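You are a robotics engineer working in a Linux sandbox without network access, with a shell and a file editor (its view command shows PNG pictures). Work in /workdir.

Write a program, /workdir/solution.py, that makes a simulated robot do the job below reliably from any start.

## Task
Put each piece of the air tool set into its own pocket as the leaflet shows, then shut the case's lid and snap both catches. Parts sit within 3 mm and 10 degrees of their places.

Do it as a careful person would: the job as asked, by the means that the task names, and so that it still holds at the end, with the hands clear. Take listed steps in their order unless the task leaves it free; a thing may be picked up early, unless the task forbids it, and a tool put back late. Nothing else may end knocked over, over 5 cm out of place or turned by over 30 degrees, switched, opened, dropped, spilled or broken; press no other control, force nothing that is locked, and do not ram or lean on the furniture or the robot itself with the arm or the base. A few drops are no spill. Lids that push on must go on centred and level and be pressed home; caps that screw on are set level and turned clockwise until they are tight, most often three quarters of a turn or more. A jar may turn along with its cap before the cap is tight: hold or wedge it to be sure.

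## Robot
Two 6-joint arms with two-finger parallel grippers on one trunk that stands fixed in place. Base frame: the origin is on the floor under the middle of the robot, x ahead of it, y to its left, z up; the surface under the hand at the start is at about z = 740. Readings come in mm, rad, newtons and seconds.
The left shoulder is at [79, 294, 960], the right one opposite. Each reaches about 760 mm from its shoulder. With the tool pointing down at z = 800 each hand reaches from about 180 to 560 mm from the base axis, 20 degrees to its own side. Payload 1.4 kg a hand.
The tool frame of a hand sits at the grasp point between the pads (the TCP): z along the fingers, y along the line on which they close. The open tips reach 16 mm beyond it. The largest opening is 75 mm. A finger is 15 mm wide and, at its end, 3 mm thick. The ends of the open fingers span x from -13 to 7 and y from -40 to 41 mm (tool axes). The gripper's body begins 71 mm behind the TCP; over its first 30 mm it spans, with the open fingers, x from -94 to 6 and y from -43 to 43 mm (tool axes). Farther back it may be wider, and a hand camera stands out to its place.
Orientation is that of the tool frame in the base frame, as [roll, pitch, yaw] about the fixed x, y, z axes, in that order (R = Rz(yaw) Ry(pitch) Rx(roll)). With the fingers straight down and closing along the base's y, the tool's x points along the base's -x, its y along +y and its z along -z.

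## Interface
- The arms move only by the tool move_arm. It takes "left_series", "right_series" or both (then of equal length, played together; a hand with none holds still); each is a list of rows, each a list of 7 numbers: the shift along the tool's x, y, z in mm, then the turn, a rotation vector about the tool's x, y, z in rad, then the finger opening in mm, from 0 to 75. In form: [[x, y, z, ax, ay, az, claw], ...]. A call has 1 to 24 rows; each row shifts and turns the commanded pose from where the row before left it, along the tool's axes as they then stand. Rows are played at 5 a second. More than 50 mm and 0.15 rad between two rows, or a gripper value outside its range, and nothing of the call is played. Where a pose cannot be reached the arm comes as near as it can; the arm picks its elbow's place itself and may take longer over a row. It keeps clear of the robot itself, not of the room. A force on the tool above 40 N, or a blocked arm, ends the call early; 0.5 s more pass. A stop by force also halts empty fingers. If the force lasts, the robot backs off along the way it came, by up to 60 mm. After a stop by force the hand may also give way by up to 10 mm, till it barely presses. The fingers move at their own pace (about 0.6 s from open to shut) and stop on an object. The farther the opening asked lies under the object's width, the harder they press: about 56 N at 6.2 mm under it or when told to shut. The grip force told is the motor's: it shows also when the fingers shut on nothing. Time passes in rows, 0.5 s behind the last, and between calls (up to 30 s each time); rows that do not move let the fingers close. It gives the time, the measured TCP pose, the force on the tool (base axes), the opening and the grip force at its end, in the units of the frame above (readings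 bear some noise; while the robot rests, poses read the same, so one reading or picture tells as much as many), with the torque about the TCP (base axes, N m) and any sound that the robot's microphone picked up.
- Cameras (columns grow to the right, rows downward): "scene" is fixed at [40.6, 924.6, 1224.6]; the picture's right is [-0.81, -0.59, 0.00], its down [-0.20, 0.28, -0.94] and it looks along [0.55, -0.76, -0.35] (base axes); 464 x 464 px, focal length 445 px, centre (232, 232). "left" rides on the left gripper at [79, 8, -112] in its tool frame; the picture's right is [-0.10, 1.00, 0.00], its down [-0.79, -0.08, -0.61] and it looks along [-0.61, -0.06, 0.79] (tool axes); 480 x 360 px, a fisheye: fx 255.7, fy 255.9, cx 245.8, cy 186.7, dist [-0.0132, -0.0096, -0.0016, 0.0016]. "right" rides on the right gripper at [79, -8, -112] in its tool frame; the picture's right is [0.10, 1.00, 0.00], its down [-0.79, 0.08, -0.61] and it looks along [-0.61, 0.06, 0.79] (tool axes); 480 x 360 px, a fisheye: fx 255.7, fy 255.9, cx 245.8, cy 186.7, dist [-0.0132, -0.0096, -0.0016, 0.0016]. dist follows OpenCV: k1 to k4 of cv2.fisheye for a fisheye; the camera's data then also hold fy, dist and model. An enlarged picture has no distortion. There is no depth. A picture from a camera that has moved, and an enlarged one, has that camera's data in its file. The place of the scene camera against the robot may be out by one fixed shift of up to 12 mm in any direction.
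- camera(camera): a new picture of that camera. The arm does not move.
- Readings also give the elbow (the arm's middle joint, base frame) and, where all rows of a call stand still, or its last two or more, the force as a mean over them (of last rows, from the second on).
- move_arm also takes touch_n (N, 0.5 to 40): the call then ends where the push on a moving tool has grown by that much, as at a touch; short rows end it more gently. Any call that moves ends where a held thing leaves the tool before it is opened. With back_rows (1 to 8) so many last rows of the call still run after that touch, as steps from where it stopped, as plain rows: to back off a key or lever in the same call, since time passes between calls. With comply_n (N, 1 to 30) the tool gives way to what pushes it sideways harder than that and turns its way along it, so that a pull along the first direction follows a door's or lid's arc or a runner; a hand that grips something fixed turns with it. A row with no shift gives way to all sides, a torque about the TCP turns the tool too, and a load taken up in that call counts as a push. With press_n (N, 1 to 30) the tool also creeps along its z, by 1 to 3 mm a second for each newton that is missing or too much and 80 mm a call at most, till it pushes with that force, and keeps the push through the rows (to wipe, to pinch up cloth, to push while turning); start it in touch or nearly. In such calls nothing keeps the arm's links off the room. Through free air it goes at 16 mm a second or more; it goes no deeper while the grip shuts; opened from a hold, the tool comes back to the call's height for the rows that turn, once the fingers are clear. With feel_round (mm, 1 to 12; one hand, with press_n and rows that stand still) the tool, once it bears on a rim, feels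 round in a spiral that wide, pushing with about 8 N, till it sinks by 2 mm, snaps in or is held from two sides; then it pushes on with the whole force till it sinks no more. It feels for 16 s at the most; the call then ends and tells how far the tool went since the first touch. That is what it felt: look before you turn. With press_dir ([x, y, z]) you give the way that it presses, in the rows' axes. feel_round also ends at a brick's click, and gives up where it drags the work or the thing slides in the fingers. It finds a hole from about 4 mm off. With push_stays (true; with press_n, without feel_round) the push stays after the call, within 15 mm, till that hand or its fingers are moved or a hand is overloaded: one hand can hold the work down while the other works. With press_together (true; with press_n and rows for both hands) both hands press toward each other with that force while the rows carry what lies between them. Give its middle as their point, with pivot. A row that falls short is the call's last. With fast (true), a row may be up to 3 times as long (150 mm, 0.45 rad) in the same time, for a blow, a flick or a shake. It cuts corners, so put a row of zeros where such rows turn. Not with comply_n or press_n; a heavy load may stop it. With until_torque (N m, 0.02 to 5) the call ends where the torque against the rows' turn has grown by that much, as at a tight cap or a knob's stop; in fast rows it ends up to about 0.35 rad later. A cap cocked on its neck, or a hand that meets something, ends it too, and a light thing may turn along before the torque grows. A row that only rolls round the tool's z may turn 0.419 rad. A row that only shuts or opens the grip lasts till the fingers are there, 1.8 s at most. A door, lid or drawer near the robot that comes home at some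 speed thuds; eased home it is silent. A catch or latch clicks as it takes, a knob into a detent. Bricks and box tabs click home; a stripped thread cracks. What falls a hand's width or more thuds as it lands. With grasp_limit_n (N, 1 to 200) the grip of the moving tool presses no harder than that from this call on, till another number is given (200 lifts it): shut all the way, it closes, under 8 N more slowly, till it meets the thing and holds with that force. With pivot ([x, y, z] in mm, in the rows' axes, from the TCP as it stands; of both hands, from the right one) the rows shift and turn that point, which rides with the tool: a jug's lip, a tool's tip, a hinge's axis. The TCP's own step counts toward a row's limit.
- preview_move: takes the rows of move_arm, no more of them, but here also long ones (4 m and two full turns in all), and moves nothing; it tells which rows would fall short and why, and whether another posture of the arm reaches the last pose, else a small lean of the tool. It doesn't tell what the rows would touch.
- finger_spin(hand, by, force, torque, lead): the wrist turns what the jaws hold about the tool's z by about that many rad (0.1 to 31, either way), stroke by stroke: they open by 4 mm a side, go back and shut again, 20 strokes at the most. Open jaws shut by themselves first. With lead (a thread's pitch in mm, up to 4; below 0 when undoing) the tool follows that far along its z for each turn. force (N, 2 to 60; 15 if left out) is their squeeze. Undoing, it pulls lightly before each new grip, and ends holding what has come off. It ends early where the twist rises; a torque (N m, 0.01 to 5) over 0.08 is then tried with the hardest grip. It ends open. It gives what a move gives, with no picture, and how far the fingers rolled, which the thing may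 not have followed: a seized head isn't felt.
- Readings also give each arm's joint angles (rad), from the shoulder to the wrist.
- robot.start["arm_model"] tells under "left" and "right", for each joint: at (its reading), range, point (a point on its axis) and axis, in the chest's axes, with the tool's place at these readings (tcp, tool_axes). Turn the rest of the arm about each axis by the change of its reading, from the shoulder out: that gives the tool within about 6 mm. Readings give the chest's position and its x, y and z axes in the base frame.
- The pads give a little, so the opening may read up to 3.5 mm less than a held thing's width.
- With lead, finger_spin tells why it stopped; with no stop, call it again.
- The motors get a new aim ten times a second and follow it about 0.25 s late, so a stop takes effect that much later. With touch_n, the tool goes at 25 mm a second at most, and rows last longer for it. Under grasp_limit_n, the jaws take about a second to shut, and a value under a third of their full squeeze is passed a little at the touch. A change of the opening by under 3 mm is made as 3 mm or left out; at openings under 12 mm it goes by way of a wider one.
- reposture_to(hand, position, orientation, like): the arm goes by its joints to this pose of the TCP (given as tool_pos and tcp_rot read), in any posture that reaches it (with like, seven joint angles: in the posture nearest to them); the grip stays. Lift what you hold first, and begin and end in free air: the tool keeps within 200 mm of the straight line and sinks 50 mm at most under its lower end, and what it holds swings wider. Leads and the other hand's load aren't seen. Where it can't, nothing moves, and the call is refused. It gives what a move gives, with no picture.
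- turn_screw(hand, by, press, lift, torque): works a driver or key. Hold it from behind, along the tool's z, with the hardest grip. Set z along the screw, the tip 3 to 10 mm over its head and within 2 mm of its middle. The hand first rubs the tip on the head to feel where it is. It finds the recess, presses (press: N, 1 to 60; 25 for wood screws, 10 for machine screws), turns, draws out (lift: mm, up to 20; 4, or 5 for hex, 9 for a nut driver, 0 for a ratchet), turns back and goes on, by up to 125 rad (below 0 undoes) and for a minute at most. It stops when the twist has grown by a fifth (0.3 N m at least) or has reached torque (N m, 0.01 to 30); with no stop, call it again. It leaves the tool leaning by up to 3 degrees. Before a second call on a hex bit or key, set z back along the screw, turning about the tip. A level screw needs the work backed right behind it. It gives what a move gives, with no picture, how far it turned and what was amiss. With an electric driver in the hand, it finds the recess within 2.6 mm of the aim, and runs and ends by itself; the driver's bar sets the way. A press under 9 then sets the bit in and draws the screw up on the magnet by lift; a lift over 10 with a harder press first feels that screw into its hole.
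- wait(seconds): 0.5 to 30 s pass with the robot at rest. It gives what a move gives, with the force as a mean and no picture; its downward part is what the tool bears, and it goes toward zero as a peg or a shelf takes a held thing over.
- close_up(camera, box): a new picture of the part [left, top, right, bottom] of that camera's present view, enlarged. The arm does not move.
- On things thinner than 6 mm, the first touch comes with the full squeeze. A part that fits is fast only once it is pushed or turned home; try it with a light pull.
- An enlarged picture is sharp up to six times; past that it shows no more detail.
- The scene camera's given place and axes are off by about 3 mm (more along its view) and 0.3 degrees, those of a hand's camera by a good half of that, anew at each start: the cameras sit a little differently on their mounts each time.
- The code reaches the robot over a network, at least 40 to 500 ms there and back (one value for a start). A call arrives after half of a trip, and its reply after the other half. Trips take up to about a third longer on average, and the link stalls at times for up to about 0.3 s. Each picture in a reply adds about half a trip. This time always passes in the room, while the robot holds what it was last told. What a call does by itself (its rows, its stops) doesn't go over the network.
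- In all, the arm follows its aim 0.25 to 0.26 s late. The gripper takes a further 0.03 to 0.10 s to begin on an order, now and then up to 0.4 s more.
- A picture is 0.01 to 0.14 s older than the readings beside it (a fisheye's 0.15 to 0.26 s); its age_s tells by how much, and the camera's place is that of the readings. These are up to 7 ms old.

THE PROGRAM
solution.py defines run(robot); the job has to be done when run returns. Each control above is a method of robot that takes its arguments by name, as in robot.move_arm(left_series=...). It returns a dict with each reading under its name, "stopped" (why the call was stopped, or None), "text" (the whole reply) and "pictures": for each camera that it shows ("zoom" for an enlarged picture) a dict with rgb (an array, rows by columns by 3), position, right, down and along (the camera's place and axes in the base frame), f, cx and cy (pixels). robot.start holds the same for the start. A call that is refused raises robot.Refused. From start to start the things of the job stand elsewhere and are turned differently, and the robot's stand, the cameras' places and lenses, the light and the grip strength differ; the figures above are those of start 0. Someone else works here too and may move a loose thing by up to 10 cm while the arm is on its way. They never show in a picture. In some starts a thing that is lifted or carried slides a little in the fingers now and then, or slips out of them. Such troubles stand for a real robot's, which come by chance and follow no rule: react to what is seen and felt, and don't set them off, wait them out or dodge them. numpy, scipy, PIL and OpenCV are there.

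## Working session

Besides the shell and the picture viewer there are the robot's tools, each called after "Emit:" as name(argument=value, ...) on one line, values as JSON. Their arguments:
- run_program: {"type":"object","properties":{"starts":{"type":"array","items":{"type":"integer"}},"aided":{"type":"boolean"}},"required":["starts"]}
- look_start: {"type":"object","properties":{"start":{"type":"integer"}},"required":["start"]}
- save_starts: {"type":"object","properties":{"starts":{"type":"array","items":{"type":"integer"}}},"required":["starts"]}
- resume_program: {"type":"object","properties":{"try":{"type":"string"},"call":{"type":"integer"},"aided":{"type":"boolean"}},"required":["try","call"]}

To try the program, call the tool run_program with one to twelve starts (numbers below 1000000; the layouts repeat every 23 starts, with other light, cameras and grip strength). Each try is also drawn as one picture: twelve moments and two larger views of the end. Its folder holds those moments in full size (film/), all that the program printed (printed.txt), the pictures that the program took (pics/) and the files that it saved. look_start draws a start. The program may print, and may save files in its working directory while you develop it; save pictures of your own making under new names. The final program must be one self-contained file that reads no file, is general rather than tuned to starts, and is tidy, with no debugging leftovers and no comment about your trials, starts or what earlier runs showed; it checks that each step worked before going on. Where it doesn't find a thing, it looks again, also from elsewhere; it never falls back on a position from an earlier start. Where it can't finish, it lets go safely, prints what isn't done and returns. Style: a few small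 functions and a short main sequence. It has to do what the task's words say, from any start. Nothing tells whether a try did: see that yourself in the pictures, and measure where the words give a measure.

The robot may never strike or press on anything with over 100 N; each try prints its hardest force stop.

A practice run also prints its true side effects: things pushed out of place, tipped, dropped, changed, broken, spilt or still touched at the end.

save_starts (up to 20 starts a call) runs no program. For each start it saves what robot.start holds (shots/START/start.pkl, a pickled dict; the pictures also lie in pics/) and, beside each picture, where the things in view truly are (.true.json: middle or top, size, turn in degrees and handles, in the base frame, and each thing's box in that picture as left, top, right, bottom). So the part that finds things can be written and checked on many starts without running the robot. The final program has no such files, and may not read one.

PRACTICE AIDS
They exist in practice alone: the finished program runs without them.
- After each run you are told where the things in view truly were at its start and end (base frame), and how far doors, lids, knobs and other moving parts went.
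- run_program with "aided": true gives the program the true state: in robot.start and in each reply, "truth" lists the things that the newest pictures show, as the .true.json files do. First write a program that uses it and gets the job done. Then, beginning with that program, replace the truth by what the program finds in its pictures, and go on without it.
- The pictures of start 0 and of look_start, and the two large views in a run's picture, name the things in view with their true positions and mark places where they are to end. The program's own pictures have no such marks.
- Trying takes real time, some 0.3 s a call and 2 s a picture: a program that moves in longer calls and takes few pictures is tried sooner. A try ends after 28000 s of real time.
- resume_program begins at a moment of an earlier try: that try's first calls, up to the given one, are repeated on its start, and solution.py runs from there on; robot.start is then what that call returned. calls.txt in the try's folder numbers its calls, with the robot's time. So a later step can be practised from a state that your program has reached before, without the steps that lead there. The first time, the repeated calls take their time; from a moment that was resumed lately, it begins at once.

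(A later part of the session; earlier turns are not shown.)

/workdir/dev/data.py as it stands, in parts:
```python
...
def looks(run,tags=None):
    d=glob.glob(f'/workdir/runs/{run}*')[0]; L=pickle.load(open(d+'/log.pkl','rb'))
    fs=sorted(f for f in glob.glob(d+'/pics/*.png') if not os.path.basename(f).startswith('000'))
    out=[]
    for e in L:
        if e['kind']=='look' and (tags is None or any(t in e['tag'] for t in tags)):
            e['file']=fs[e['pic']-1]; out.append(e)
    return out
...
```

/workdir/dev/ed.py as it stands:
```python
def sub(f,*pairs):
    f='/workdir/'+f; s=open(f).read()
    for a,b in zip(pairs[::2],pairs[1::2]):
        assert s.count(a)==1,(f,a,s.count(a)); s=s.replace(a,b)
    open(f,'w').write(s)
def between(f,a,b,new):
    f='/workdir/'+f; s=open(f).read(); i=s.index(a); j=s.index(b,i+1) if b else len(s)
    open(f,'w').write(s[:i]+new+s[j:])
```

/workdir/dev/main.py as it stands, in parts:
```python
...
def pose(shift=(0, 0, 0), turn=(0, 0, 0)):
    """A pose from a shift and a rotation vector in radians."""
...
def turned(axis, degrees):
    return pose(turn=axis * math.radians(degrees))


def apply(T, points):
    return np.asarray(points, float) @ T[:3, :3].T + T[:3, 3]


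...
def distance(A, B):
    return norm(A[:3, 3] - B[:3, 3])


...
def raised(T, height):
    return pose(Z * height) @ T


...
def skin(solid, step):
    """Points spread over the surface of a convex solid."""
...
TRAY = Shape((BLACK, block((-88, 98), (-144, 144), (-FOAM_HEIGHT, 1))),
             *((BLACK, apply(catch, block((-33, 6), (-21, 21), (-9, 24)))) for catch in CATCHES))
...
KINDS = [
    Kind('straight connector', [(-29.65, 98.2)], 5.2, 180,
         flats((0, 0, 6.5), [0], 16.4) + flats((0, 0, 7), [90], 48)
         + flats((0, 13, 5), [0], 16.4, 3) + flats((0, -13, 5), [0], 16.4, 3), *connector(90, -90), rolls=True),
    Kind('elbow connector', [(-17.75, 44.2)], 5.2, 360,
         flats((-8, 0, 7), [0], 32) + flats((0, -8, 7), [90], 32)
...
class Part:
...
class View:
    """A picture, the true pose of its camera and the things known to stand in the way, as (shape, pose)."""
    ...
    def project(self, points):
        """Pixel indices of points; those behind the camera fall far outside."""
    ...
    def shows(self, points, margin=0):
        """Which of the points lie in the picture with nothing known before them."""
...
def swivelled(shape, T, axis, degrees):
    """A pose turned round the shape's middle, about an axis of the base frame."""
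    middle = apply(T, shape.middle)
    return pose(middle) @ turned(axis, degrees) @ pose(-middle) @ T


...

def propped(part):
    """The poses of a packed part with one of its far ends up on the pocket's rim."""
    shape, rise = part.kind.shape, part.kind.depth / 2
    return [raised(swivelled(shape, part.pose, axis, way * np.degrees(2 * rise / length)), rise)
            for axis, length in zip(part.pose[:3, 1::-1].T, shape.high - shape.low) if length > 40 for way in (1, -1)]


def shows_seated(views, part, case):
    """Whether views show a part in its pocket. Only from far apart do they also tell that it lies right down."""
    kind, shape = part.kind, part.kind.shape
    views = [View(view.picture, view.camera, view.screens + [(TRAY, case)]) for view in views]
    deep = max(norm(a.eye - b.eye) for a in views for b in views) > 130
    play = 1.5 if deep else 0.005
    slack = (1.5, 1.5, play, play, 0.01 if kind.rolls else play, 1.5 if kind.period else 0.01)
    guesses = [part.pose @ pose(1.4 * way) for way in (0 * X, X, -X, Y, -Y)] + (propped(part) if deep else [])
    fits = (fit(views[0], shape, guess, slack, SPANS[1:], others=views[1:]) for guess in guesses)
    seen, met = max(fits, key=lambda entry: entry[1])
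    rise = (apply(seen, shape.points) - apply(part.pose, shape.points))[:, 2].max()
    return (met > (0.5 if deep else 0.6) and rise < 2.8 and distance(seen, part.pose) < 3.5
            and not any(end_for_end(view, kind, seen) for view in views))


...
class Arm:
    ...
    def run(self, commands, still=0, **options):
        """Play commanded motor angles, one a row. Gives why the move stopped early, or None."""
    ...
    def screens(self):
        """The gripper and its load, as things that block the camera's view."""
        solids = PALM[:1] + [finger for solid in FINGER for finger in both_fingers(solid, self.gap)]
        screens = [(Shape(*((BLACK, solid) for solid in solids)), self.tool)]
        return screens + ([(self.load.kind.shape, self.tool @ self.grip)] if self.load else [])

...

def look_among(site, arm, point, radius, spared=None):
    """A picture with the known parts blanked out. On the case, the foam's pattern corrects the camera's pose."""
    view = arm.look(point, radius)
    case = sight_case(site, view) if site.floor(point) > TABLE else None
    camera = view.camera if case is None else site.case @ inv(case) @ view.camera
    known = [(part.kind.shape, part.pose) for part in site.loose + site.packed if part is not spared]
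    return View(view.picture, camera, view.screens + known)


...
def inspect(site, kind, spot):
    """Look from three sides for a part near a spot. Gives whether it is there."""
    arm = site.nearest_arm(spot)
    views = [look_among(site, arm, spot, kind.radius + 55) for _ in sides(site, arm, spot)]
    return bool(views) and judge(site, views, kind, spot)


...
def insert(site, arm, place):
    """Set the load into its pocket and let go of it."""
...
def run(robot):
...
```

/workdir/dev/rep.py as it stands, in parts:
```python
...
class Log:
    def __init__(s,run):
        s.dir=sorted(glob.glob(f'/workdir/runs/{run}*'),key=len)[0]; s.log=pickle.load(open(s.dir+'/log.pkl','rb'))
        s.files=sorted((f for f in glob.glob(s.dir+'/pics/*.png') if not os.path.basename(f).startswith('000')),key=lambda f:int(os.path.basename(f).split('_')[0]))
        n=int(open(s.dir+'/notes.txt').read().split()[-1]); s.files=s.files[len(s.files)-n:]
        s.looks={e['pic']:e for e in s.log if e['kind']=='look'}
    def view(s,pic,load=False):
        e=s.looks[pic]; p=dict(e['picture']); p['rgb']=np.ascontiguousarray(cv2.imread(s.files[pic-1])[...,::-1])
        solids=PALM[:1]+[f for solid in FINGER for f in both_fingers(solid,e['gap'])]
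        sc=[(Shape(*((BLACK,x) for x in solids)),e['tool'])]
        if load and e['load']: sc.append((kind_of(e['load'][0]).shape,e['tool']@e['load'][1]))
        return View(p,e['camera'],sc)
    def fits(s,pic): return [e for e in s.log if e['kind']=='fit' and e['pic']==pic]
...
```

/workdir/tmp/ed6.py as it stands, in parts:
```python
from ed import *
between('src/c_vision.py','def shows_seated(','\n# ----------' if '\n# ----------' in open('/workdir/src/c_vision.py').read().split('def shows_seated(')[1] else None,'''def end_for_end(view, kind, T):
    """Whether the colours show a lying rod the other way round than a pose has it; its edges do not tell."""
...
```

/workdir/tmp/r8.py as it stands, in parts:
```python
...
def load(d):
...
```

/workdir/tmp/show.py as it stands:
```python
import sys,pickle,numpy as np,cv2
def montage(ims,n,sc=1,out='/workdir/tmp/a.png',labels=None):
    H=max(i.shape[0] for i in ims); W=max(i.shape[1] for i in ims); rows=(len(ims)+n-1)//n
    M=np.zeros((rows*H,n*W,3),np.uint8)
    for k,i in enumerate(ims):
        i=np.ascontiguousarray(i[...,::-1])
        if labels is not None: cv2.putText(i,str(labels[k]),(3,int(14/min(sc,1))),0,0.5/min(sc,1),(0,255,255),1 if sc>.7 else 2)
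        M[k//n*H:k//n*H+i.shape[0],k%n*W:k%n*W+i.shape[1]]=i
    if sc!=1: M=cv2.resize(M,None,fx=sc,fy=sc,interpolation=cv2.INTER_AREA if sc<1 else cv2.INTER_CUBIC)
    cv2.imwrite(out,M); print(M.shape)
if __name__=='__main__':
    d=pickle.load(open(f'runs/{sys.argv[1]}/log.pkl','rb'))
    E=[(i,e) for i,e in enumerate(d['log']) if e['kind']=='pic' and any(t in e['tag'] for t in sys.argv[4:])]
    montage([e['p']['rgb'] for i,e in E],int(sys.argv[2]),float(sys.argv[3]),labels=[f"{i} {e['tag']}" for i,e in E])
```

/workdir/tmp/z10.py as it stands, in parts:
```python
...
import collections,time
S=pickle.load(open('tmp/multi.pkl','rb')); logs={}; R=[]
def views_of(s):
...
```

View /workdir/tmp/a.png

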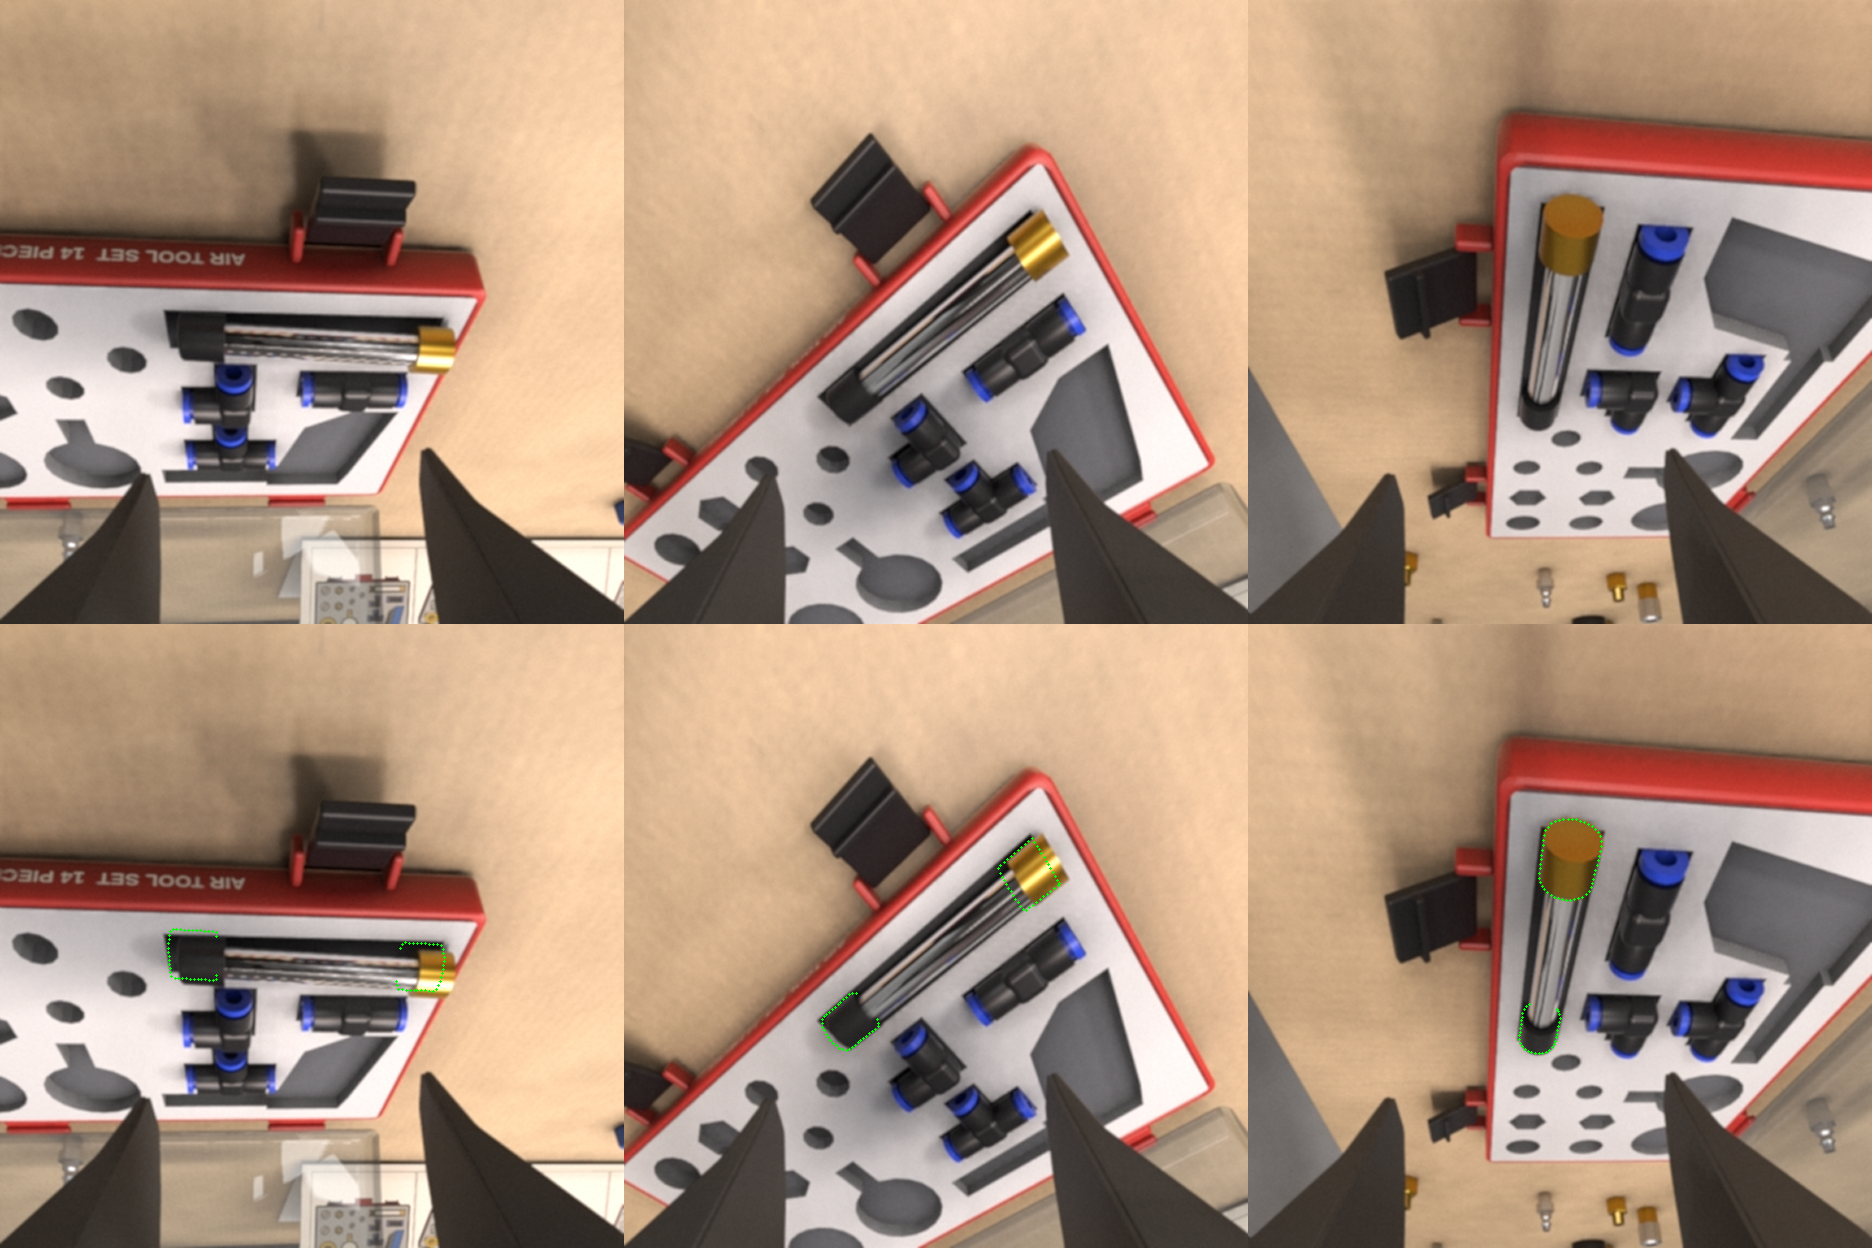

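```bash
cd /workdir; cat > tmp/y2.py <<'E'
# gather all three-view samples from run 066 (and later) into the multi.pkl format
from rep import *
import collections
S=[s for s in pickle.load(open('tmp/multi.pkl','rb')) if len(s['pics'])==3 and s['run'][:3]<'066']
print(len(S))
for d in sorted(glob.glob('runs/06[6-9]*')):
    if not os.path.exists(d+'/log.pkl'): continue
    L=Log(d[5:]); fits=collections.defaultdict(list)
    for e in L.log:
        if e['kind']=='fit': fits[e['pic']].append(e)
    def cam(p):
        c=[e for e in fits[p] if e['name']=='case' and e['met']>0.4]
        return inv(c[0]['T'])@L.looks[p]['camera'] if c and p in L.looks and L.looks[p]['tag']=='look_among' else None
    seen=set()
    for line in open(d+'/notes.txt',errors='ignore'):
        if 'SEATED' in line and 'views 3' in line:
            w=line.split(); p=int(w[w.index('pic')+1])
            if p in seen: continue
            seen.add(p)
            # the last three stances; each stance has n pictures
            ps=[q for q in range(p,0,-1)]; run=[]
            for q in ps:
                if q in L.looks and L.looks[q]['tag']=='look_among': run.append(q)
                else: break
            groups=[]
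            for q in sorted(run):
                if groups and norm(L.looks[q]['camera'][:3,3]-L.looks[groups[-1][-1]]['camera'][:3,3])<5: groups[-1].append(q)
                else: groups.append([q])
            groups=groups[-3:]; n=min(map(len,groups))
            for i in range(n):
                pics=[g[-n:][i] for g in groups]; cams=[cam(q) for q in pics]
                if len(pics)==3 and all(c is not None for c in cams): S.append(dict(run=d[5:],pics=pics,cams=cams,multi=n>1))
print(len(S)); pickle.dump(S,open('tmp/triples.pkl','wb'))
E
./py tmp/y2.py; nproc; grep -a "SEATED" runs/066*/notes.txt | grep -a chuck | cut -c1-200
```

```text
54
282
2
runs/066_start115/notes.txt:[163]   NOT SEATED pic 77 tire chuck views 3 base 235 met 0.89 rise 4.79 d 3.49 mid [-61.5  72.7   3. ] TRUE [-57.  70.   6.] yaw 0 tilt 9 case 
runs/066_start115/notes.txt:[169]   NOT SEATED pic 80 tire chuck views 3 base 235 met 0.86 rise 4.98 d 3.54 mid [-61.5  72.7   3. ] TRUE [-57.  70.   6.] yaw 0 tilt 9 case 
runs/066_start115/notes.txt:[189]   SEATED pic 87 tire chuck views 3 base 237 met 0.85 rise 0.42 d 1.02 mid [-61.5  72.7   3. ] TRUE [-60.  72.   4.] yaw 0 tilt 9 case 
runs/066_start115/notes.txt:[426]   SEATED pic 181 tire chuck views 3 base 237 met 0.89 rise 0.57 d 1.28 mid [-61.5  72.7   3. ] TRUE [-60.  72.   4.] yaw 0 tilt 9 case 
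runs/066_start116/notes.txt:[164]   SEATED pic 74 tire chuck views 3 base 235 met 0.68 rise 2.52 d 3.39 mid [-61.6  72.7   3. ] TRUE [-58.  69.   6.] yaw 0 tilt 9 case 
runs/066_start116/notes.txt:[456]   SEATED pic 176 tire chuck views 3 base 236 met 0.93 rise 1.25 d 1.08 mid [-61.6  72.7   3. ] TRUE [-58.  73.   4.] yaw 0 tilt 22 case
runs/066_start118/notes.txt:[154]   SEATED pic 73 tire chuck views 3 base 237 met 0.61 rise 1.66 d 1.37 mid [-61.5  72.7   3. ] TRUE [-60.  77.   6.] yaw 0 tilt 9 case 
runs/066_start118/notes.txt:[466]   NOT SEATED pic 202 tire chuck views 3 base 236 met 0.63 rise 4.77 d 4.08 mid [-61.5  72.7   3. ] TRUE [-59.  77.   7.] yaw 0 tilt 9 case 
runs/066_start118/notes.txt:[504]   SEATED pic 232 tire chuck views 3 base 235 met 0.62 rise 1.76 d 1.51 mid [-61.5  72.7   3. ] TRUE [-59.  77.   7.] yaw 0 tilt 9 case 
runs/066_start119/notes.txt:[157]   NOT SEATED pic 73 tire chuck views 3 base 238 met 0.85 rise 5.19 d 4.20 mid [-61.5  72.7   3. ] TRUE [-58.  70.   7.] yaw 0 tilt 9 case 
runs/066_start119/notes.txt:[163]   NOT SEATED pic 76 tire chuck views 3 base 237 met 0.84 rise 5.26 d 4.18 mid [-61.5  72.7   3. ] TRUE [-58.  70.   7.] yaw 0 tilt 9 case 
runs/066_start119/notes.txt:[187]   SEATED pic 85 tire chuck views 3 base 238 met 0.94 rise 0.72 d 0.69 mid [-61.5  72.7   3. ] TRUE [-59.  73.   4.] yaw 0 tilt 9 case 
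runs/066_start119/notes.txt:[443]   SEATED pic 185 tire chuck views 3 base 235 met 0.90 rise 1.13 d 0.79 mid [-61.5  72.7   3. ] TRUE [-59.  73.   4.] yaw 0 tilt 9 case 
runs/066_start121/notes.txt:[164]   NOT SEATED pic 78 tire chuck views 3 base 235 met 0.48 rise 0.03 d 1.36 mid [-61.5  72.7   3. ] TRUE [-57.  66.   7.] yaw 0 tilt 9 case 
runs/066_start121/notes.txt:[170]   NOT SEATED pic 81 tire chuck views 3 base 238 met 0.49 rise 0.18 d 1.36 mid [-61.5  72.7   3. ] TRUE [-57.  66.   7.] yaw 0 tilt 9 case 
runs/066_start121/notes.txt:[193]   SEATED pic 88 tire chuck views 3 base 235 met 0.87 rise 0.72 d 1.95 mid [-61.5  72.7   3. ] TRUE [-61.  73.   4.] yaw 0 tilt 10 case
runs/066_start121/notes.txt:[555]   SEATED pic 237 tire chuck views 3 base 236 met 0.92 rise 0.90 d 1.85 mid [-61.5  72.7   3. ] TRUE [-60.  74.   4.] yaw 0 tilt 9 case 
runs/066_start123/notes.txt:[153]   SEATED pic 71 tire chuck views 3 base 237 met 0.64 rise 0.91 d 3.32 mid [-61.6  72.7   3. ] TRUE [-58.  76.   6.] yaw 0 tilt 9 case 
runs/066_start123/notes.txt:[391]   NOT SEATED pic 164 tire chuck views 3 base 236 met 0.66 rise 0.94 d 3.63 mid [-61.6  72.7   3. ] TRUE [-58.  76.   6.] yaw 0 tilt 9 case 
runs/066_start123/notes.txt:[429]   NOT SEATED pic 194 tire chuck views 3 base 235 met 0.72 rise 3.16 d 3.94 mid [-61.5  72.7   3. ] TRUE [-58.  76.   6.] yaw 0 tilt 9 case 
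runs/066_start123/notes.txt:[493]   SEATED pic 239 tire chuck views 3 base 235 met 0.53 rise 2.52 d 2.12 mid [-61.5  72.7   3. ] TRUE [-60.  76.   6.] yaw 0 tilt 9 case 
runs/066_start126/notes.txt:[169]   NOT SEATED pic 76 tire chuck views 3 base 236 met 0.72 rise 3.07 d 3.66 mid [-61.6  72.7   3. ] TRUE [-59.  69.   7.] yaw 0 tilt 9 case 
runs/066_start126/notes.txt:[175]   NOT SEATED pic 79 tire chuck views 3 base 237 met 0.71 rise 2.92 d 3.57 mid [-61.5  72.7   3. ] TRUE [-59.  69.   7.] yaw 0 tilt 9 case 
runs/066_start126/notes.txt:[198]   SEATED pic 86 tire chuck views 3 base 236 met 0.84 rise 0.39 d 1.58 mid [-61.6  72.7   3. ] TRUE [-61.  73.   4.] yaw 0 tilt 9 case 
runs/066_start126/notes.txt:[521]   SEATED pic 206 tire chuck views 3 base 235 met 0.88 rise 0.76 d 1.53 mid [-61.6  72.7   3. ] TRUE [-60.  73.   4.] yaw 0 tilt 8 case 
runs/066_start128/notes.txt:[171]   SEATED pic 78 tire chuck views 3 base 235 met 0.59 rise 0.75 d 3.15 mid [-61.5  72.7   3. ] TRUE [-58.  75.   6.] yaw 0 tilt 9 case 
runs/066_start128/notes.txt:[444]   NOT SEATED pic 184 tire chuck views 3 base 234 met 0.79 rise 5.44 d 4.03 mid [-61.5  72.7   3. ] TRUE [-57.  75.   6.] yaw 0 tilt 9 case 
runs/066_start128/notes.txt:[482]   NOT SEATED pic 214 tire chuck views 3 base 235 met 0.60 rise 4.53 d 4.29 mid [-61.5  72.7   3. ] TRUE [-57.  75.   6.] yaw 0 tilt 9 case 
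runs/066_start128/notes.txt:[502]   SEATED pic 221 tire chuck views 3 base 234 met 0.90 rise 0.57 d 0.87 mid [-61.6  72.7   3. ] TRUE [-57.  73.   4.] yaw 0 tilt 9 case 
runs/066_start129/notes.txt:[154]   NOT SEATED pic 68 tire chuck views 3 base 237 met 0.71 rise 5.57 d 2.38 mid [-61.5  72.7   3. ] TRUE [-59.  76.   7.] yaw 180 tilt 9 cas
runs/066_start129/notes.txt:[160]   NOT SEATED pic 71 tire chuck views 3 base 236 met 0.73 rise 2.60 d 3.67 mid [-61.5  72.7   3. ] TRUE [-59.  76.   7.] yaw 180 tilt 9 cas
runs/066_start129/notes.txt:[182]   SEATED pic 78 tire chuck views 3 base 238 met 0.94 rise 0.95 d 0.81 mid [-61.5  72.7   3. ] TRUE [-59.  72.   4.] yaw -1 tilt 9 case
runs/066_start129/notes.txt:[491]   SEATED pic 192 tire chuck views 3 base 238 met 0.92 rise 1.29 d 0.76 mid [-61.5  72.7   3. ] TRUE [-58.  72.   4.] yaw -1 tilt 10 cas
runs/066_start131/notes.txt:[266]   NOT SEATED pic 116 tire chuck views 3 base 237 met 0.81 rise 6.37 d 4.20 mid [-61.5  72.7   3. ] TRUE [-58.  75.   6.] yaw 0 tilt 9 case 
runs/066_start131/notes.txt:[272]   NOT SEATED pic 119 tire chuck views 3 base 235 met 0.79 rise 5.66 d 3.80 mid [-61.5  72.7   3. ] TRUE [-58.  75.   6.] yaw 0 tilt 9 case 
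runs/066_start131/notes.txt:[292]   SEATED pic 126 tire chuck views 3 base 237 met 0.90 rise 0.70 d 0.58 mid [-61.5  72.7   3. ] TRUE [-58.  73.   4.] yaw 0 tilt 9 case 
runs/066_start131/notes.txt:[835]   SEATED pic 360 tire chuck views 3 base 238 met 0.94 rise 0.59 d 0.68 mid [-61.5  72.7   3. ] TRUE [-58.  73.   4.] yaw 0 tilt 9 case 
runs/066_start134/notes.txt:[165]   SEATED pic 79 tire chuck views 3 base 238 met 0.75 rise 0.93 d 2.59 mid [-61.6  72.7   3. ] TRUE [-59.  70.   6.] yaw -1 tilt 9 case
runs/066_start134/notes.txt:[514]   NOT SEATED pic 204 tire chuck views 3 base 236 met 0.91 rise 4.77 d 3.93 mid [-61.6  72.7   3. ] TRUE [-58.  70.   7.] yaw 0 tilt 9 case 
runs/066_start134/notes.txt:[552]   SEATED pic 234 tire chuck views 3 base 238 met 0.74 rise 2.72 d 2.97 mid [-61.5  72.7   3. ] TRUE [-58.  70.   7.] yaw 0 tilt 9 case 
runs/066_start137/notes.txt:[178]   NOT SEATED pic 80 tire chuck views 3 base 238 met 0.62 rise 5.76 d 4.09 mid [-61.6  72.7   3. ] TRUE [-59.  68.   6.] yaw 0 tilt 9 case 
runs/066_start137/notes.txt:[184]   NOT SEATED pic 83 tire chuck views 3 base 235 met 0.60 rise 5.85 d 3.70 mid [-61.5  72.7   3. ] TRUE [-59.  68.   6.] yaw 0 tilt 9 case 
runs/066_start137/notes.txt:[204]   SEATED pic 90 tire chuck views 3 base 236 met 0.88 rise 0.46 d 0.74 mid [-61.6  72.7   3. ] TRUE [-60.  72.   4.] yaw 0 tilt 9 case 
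runs/066_start137/notes.txt:[530]   SEATED pic 207 tire chuck views 3 base 238 met 0.93 rise 1.06 d 1.42 mid [-61.6  72.7   3. ] TRUE [-57.  73.   4.] yaw 0 tilt 2 case 
```

```bash
cd /workdir; ./py - <<'E'
import sys; sys.path.insert(0,'dev')
from ed import *
import inspect,ed; print(inspect.getsource(ed))
E
cat py; cat n
```

```text
def sub(f,*pairs):
    f='/workdir/'+f; s=open(f).read()
    for a,b in zip(pairs[::2],pairs[1::2]):
        assert s.count(a)==1,(f,a,s.count(a)); s=s.replace(a,b)
    open(f,'w').write(s)
def between(f,a,b,new):
    f='/workdir/'+f; s=open(f).read(); i=s.index(a); j=s.index(b,i+1) if b else len(s)
    open(f,'w').write(s[:i]+new+s[j:])

#!/bin/sh
PYTHONPATH=$PYTHONPATH:/workdir/dev:/workdir/tmp exec python3 "$@"
#!/bin/sh
# n RUN [from] [to] : notes without routine lines
awk -F'[][]' -v a=${2:-0} -v b=${3:-99999} '$2+0>=a && $2+0<=b && /^\[/' $(ls -d /workdir/runs/$1* | head -1)/notes.txt | grep -v -e checkpoint ${X:+-e "$X"} | sed 's/  */ /g' | cut -c1-${W:-150}
```

```bash
cd /workdir; cat > tmp/ed8.py <<'E'
from ed import *
between('src/c_vision.py','def propped(part):','def shows_seated','''def propped(part):
    """Poses of a packed part that has slid lengthways, so that one end lies up on the pocket's rim."""
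    shape, rise = part.kind.shape, part.kind.depth / 2
    for along, slid in itertools.product((X, -X, Y, -Y), (2, 4.5)):
        if (length := abs(along) @ (shape.high - shape.low)) > 40:
            axis = np.cross(part.pose[:3, :3] @ along, Z)
            yield raised(swivelled(shape, part.pose @ pose(slid * along), axis, np.degrees(2 * rise / length)), rise)


''')
sub('src/c_vision.py','''+ (propped(part) if deep else [])''','''+ [*propped(part)] * int(deep)''')
E
./py tmp/ed8.py; python3 build.py dev t_fault
cat > tmp/y3.py <<'E'
from rep import *
import main,collections,time
S=pickle.load(open('tmp/triples.pkl','rb'))
half=int(sys.argv[1]); only=sys.argv[2:]; res=collections.defaultdict(list); last={}
_f=main.fit
def f(*a,**k):
    r=_f(*a,**k); last.setdefault('f',[]).append(r); return r
main.fit=f
ZS={'straight connector':767.5,'elbow connector':767,'tee connector':767,'tire chuck':768,'blow gun':766,'steel nipple':774,'tape roll':767,'dial gauge':766,'hex reducer':772,'quick coupler':770}
L=None; t0=time.time()
for s in S[half::2]:
    if L is None or not L.dir.endswith(s['run']): L=Log(s['run'])
    raw=[L.view(p) for p in s['pics']]; Ms=[c@inv(v.camera) for c,v in zip(s['cams'],raw)]
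    tr={(t['name'],tuple(t['centre'])):t for p in s['pics'] for t in L.looks[p]['truth'] or []}.values(); case=inv(Ms[0]); state=[]
    for k in KINDS:
        for seat in k.seats:
            ts=[t for t in tr if k.name in t['name'] and norm(np.array(t['centre'])-apply(case@seat,k.shape.middle))<17]
            yaw=round((ts[0]['yaw']+90)/k.period)*k.period if ts and 0<k.period<360 else 0
            rev=ts and k.name=='tire chuck' and abs((ts[0]['yaw']+90+180)%360-180)>90
            state.append((k,seat@turned(Z,yaw),'empty' if not ts else 'ok' if abs(ts[0]['centre'][2]-ZS[k.name])<1 and not rev else 'bad',ts and ts[0]['centre'][2]))
    for k,seat,st,z in state:
        if only and not any(o in k.name for o in only): continue
        vs=[View(v.picture,c,[(sh,M@T) for sh,T in v.screens]+[(kk.shape,ss) for kk,ss,t,_ in state if t!='empty' and ss is not seat]) for v,c,M in zip(raw,s['cams'],Ms)]
        pts=apply(seat,k.skin[k.skin[:,2]>k.depth+2])
        if min(View(v.picture,v.camera,v.screens[:1]).shows(pts).mean() for v in vs)<0.85: continue
        if s.get('multi') and norm(vs[1].project(apply(seat,k.shape.middle))-vs[1].size/2)>25: continue
        last.clear(); r=main.shows_seated(vs,Part(k,seat,seat),pose())
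        fs=[(met,(apply(T,k.shape.points)-apply(seat,k.shape.points))[:,2].max(),distance(T,seat),T) for T,met in last['f']]
        b=max(fs,key=lambda e:e[0]); per=[_f(View(v.picture,v.camera,v.screens+[(TRAY,pose())]),k.shape,b[3],[0.01]*6,(0.5,))[1] for v in vs]
        res[k.name,st].append((bool(r),*b[:3],min(per),s['run'],s['pics'][0],z,fs))
pickle.dump(dict(res),open(f'tmp/y3_{half}.pkl','wb')); print(time.time()-t0)
E
cat > tmp/y4.py <<'E'
import pickle,numpy as np,collections,sys
R=collections.defaultdict(list)
for h in (0,1):
    for k,v in pickle.load(open(f'tmp/y3_{h}.pkl','rb')).items(): R[k]+=v
for (n,st),v in sorted(R.items()):
    a=np.array([x[:5] for x in v],float)
    print(f'{n:19}{st:6} n {len(v):3} accepted {int(a[:,0].sum()):3} met {a[:,1].min():.2f}..{a[:,1].max():.2f} rise {a[:,2].min():.1f}..{a[:,2].max():.1f} d {a[:,3].min():.1f}..{a[:,3].max():.1f} worst view {a[:,4].min():.2f}..{a[:,4].max():.2f}',[x[5:8] for x in v if x[0]!=(st=='ok')])
    if st=='bad' and len(sys.argv)>1:
        for x in v: print('    ',x[5:8],x[0],np.round(x[1:5],2).tolist(),'flat best %.2f'%max([f[0] for f in x[8] if f[1]<2.8 and f[2]<3.5],default=0))
E
(./py tmp/y3.py 0 chuck & ./py tmp/y3.py 1 chuck; wait); python3 tmp/y4.py v
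```

```text
2189 lines
35.685508251190186
36.62154483795166
tire chuck         bad    n  31 accepted   0 met 0.52..0.94 rise -1.0..6.4 d 2.6..6.7 worst view 0.47..0.91 []
     ('055_start27', 71, 770.0) False [0.89, 5.42, 3.6, 0.86] flat best 0.75
     ('061_start91', 190, 771.0) False [0.52, -1.02, 2.58, 0.47] flat best 0.52
     ('066_start115', 75, 770.0) False [0.92, 4.6, 3.43, 0.91] flat best 0.72
     ('066_start116', 72, 770.0) False [0.89, 5.14, 4.31, 0.86] flat best 0.68
     ('066_start118', 71, 770.0) False [0.85, 5.75, 5.63, 0.77] flat best 0.61
     ('066_start118', 230, 771.0) False [0.84, 5.49, 5.33, 0.73] flat best 0.62
     ('066_start119', 74, 771.0) False [0.89, 4.96, 4.16, 0.84] flat best 0.74
     ('066_start121', 79, 771.0) False [0.71, 5.15, 6.7, 0.63] flat best 0.49
     ('066_start126', 74, 771.0) False [0.83, 5.22, 4.28, 0.78] flat best 0.00
     ('066_start128', 76, 770.0) False [0.89, 5.99, 4.68, 0.74] flat best 0.59
     ('066_start128', 212, 770.0) False [0.86, 5.91, 4.66, 0.77] flat best 0.52
     ('066_start129', 66, 771.0) False [0.78, 5.74, 4.67, 0.74] flat best 0.65
     ('066_start131', 114, 770.0) False [0.82, 6.35, 4.24, 0.78] flat best 0.54
     ('066_start134', 86, 770.0) False [0.93, 4.78, 3.96, 0.91] flat best 0.38
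     ('066_start137', 78, 770.0) False [0.86, 4.94, 5.17, 0.8] flat best 0.57
     ('055_start36', 120, 770.0) False [0.88, 4.8, 3.78, 0.83] flat best 0.74
     ('061_start91', 82, 770.0) False [0.77, 5.65, 4.78, 0.65] flat best 0.60
     ('061_start91', 209, 770.0) False [0.71, 6.25, 5.33, 0.48] flat best 0.58
     ('066_start115', 78, 770.0) False [0.86, 4.96, 3.53, 0.79] flat best 0.73
     ('066_start119', 71, 771.0) False [0.89, 4.64, 4.09, 0.88] flat best 0.72
     ('066_start121', 76, 771.0) False [0.74, 5.13, 6.7, 0.64] flat best 0.48
     ('066_start123', 69, 770.0) False [0.94, 6.04, 5.08, 0.85] flat best 0.64
     ('066_start123', 192, 770.0) False [0.94, 6.06, 5.12, 0.86] flat best 0.48
     ('066_start123', 237, 770.0) False [0.9, 6.09, 5.86, 0.81] flat best 0.53
     ('066_start126', 77, 771.0) False [0.86, 5.19, 4.23, 0.83] flat best 0.56
     ('066_start128', 98, 770.0) False [0.87, 5.89, 4.86, 0.8] flat best 0.48
     ('066_start129', 69, 771.0) False [0.78, 5.78, 4.78, 0.78] flat best 0.61
     ('066_start131', 117, 770.0) False [0.8, 5.97, 4.02, 0.75] flat best 0.56
     ('066_start134', 77, 770.0) False [0.93, 4.82, 3.98, 0.9] flat best 0.75
     ('066_start134', 232, 771.0) False [0.9, 5.1, 4.0, 0.86] flat best 0.74
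     ('066_start137', 81, 770.0) False [0.85, 4.96, 5.11, 0.81] flat best 0.53
tire chuck         empty  n   1 accepted   0 met 0.29..0.29 rise 3.1..3.1 d 1.7..1.7 worst view 0.19..0.19 []
tire chuck         ok     n  21 accepted  21 met 0.84..0.95 rise 0.4..1.9 d 0.6..2.4 worst view 0.67..0.93 []
```

```bash
cd /workdir; (./py tmp/y3.py 0 & ./py tmp/y3.py 1; wait); python3 tmp/y4.py
```

```text
323.0889320373535
348.06617975234985
blow gun           empty  n  13 accepted   0 met 0.36..0.43 rise -0.7..9.5 d 2.1..4.5 worst view 0.20..0.33 []
blow gun           ok     n  20 accepted  20 met 0.79..0.91 rise 0.4..1.2 d 0.6..2.4 worst view 0.60..0.88 []
dial gauge         bad    n   1 accepted   0 met 0.59..0.59 rise 8.4..8.4 d 3.6..3.6 worst view 0.57..0.57 []
dial gauge         empty  n  15 accepted   0 met 0.20..0.28 rise 8.6..10.1 d 4.3..8.2 worst view 0.14..0.23 []
dial gauge         ok     n  13 accepted  13 met 0.82..0.95 rise -0.8..-0.0 d 0.6..1.6 worst view 0.76..0.91 []
elbow connector    empty  n   1 accepted   0 met 0.35..0.35 rise 1.0..1.0 d 2.1..2.1 worst view 0.22..0.22 []
elbow connector    ok     n  98 accepted  98 met 0.74..0.95 rise 0.0..1.0 d 0.4..2.2 worst view 0.66..0.93 []
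hex reducer        empty  n  39 accepted   0 met 0.10..0.40 rise -6.8..2.4 d 0.3..7.1 worst view 0.01..0.37 []
hex reducer        ok     n  38 accepted  38 met 0.77..0.98 rise -0.3..0.7 d 0.4..1.4 worst view 0.67..0.97 []
quick coupler      empty  n  14 accepted   0 met 0.21..0.35 rise -4.0..0.3 d 0.7..4.1 worst view 0.11..0.28 []
quick coupler      ok     n  14 accepted  14 met 0.72..0.86 rise -0.5..0.2 d 0.6..1.9 worst view 0.58..0.81 []
steel nipple       bad    n   5 accepted   0 met 0.21..0.32 rise 0.1..0.5 d 0.5..2.2 worst view 0.14..0.24 []
steel nipple       empty  n 109 accepted   0 met 0.10..0.18 rise -1.9..2.0 d 0.2..2.7 worst view 0.06..0.16 []
steel nipple       ok     n 109 accepted 109 met 0.50..0.84 rise -0.1..0.7 d 0.3..1.3 worst view 0.18..0.77 []
straight connector bad    n   5 accepted   0 met 0.82..0.90 rise 4.2..5.3 d 4.0..4.5 worst view 0.75..0.81 []
straight connector ok     n  59 accepted  59 met 0.78..0.97 rise 0.0..0.8 d 0.3..2.0 worst view 0.71..0.96 []
tape roll          ok     n   5 accepted   5 met 0.88..0.99 rise 0.9..1.1 d 0.6..1.4 worst view 0.81..0.99 []
tee connector      empty  n   3 accepted   0 met 0.26..0.32 rise -1.1..0.9 d 1.9..2.9 worst view 0.09..0.17 []
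tee connector      ok     n  65 accepted  65 met 0.71..0.92 rise 0.3..1.0 d 0.4..1.5 worst view 0.53..0.90 []
tire chuck         bad    n  31 accepted   0 met 0.52..0.94 rise -1.0..6.4 d 2.6..6.7 worst view 0.47..0.91 []
tire chuck         empty  n   1 accepted   0 met 0.29..0.29 rise 3.1..3.1 d 1.7..1.7 worst view 0.19..0.19 []
tire chuck         ok     n  21 accepted  21 met 0.84..0.95 rise 0.4..1.9 d 0.6..2.4 worst view 0.67..0.93 []
```

```bash
cd /workdir; cat > tmp/ed9.py <<'E'
from ed import *
sub('src/c_vision.py',''' + [*propped(part)] * int(deep)
''','''
    guesses += propped(part) if deep else []
''')
E
./py tmp/ed9.py; tail -28 src/c_vision.py; python3 build.py dev t_fault; cat solution.py
```

```text
    ways = matches(view, kind.shape, [T, swivelled(kind.shape, T, T[:3, 2], 180)], 3)
    return np.diff([score for score, _ in ways])[0] > 0.05


def propped(part):
    """Poses of a packed part that has slid lengthways, so that one end lies up on the pocket's rim."""
    shape, rise = part.kind.shape, part.kind.depth / 2
    for along, slid in itertools.product((X, -X, Y, -Y), (2, 4.5)):
        if (length := abs(along) @ (shape.high - shape.low)) > 40:
            axis = np.cross(part.pose[:3, :3] @ along, Z)
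            yield raised(swivelled(shape, part.pose @ pose(slid * along), axis, np.degrees(2 * rise / length)), rise)


def shows_seated(views, part, case):
    """Whether views show a part in its pocket. Only from far apart do they also tell that it lies right down."""
    kind, shape = part.kind, part.kind.shape
    views = [View(view.picture, view.camera, view.screens + [(TRAY, case)]) for view in views]
    deep = max(norm(a.eye - b.eye) for a in views for b in views) > 130
    play = 1.5 if deep else 0.005
    slack = (1.5, 1.5, play, play, 0.01 if kind.rolls else play, 1.5 if kind.period else 0.01)
    guesses = [part.pose @ pose(1.4 * way) for way in (0 * X, X, -X, Y, -Y)]
    guesses += propped(part) if deep else []
    fits = (fit(views[0], shape, guess, slack, SPANS[1:], others=views[1:]) for guess in guesses)
    seen, met = max(fits, key=lambda entry: entry[1])
    rise = (apply(seen, shape.points) - apply(part.pose, shape.points))[:, 2].max()
    return (met > (0.5 if deep else 0.6) and rise < 2.8 and distance(seen, part.pose) < 3.5
            and not any(end_for_end(view, kind, seen) for view in views))

2190 lines
import sys
sys.path.insert(0,'/workdir/dev')
from t_fault import run
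```

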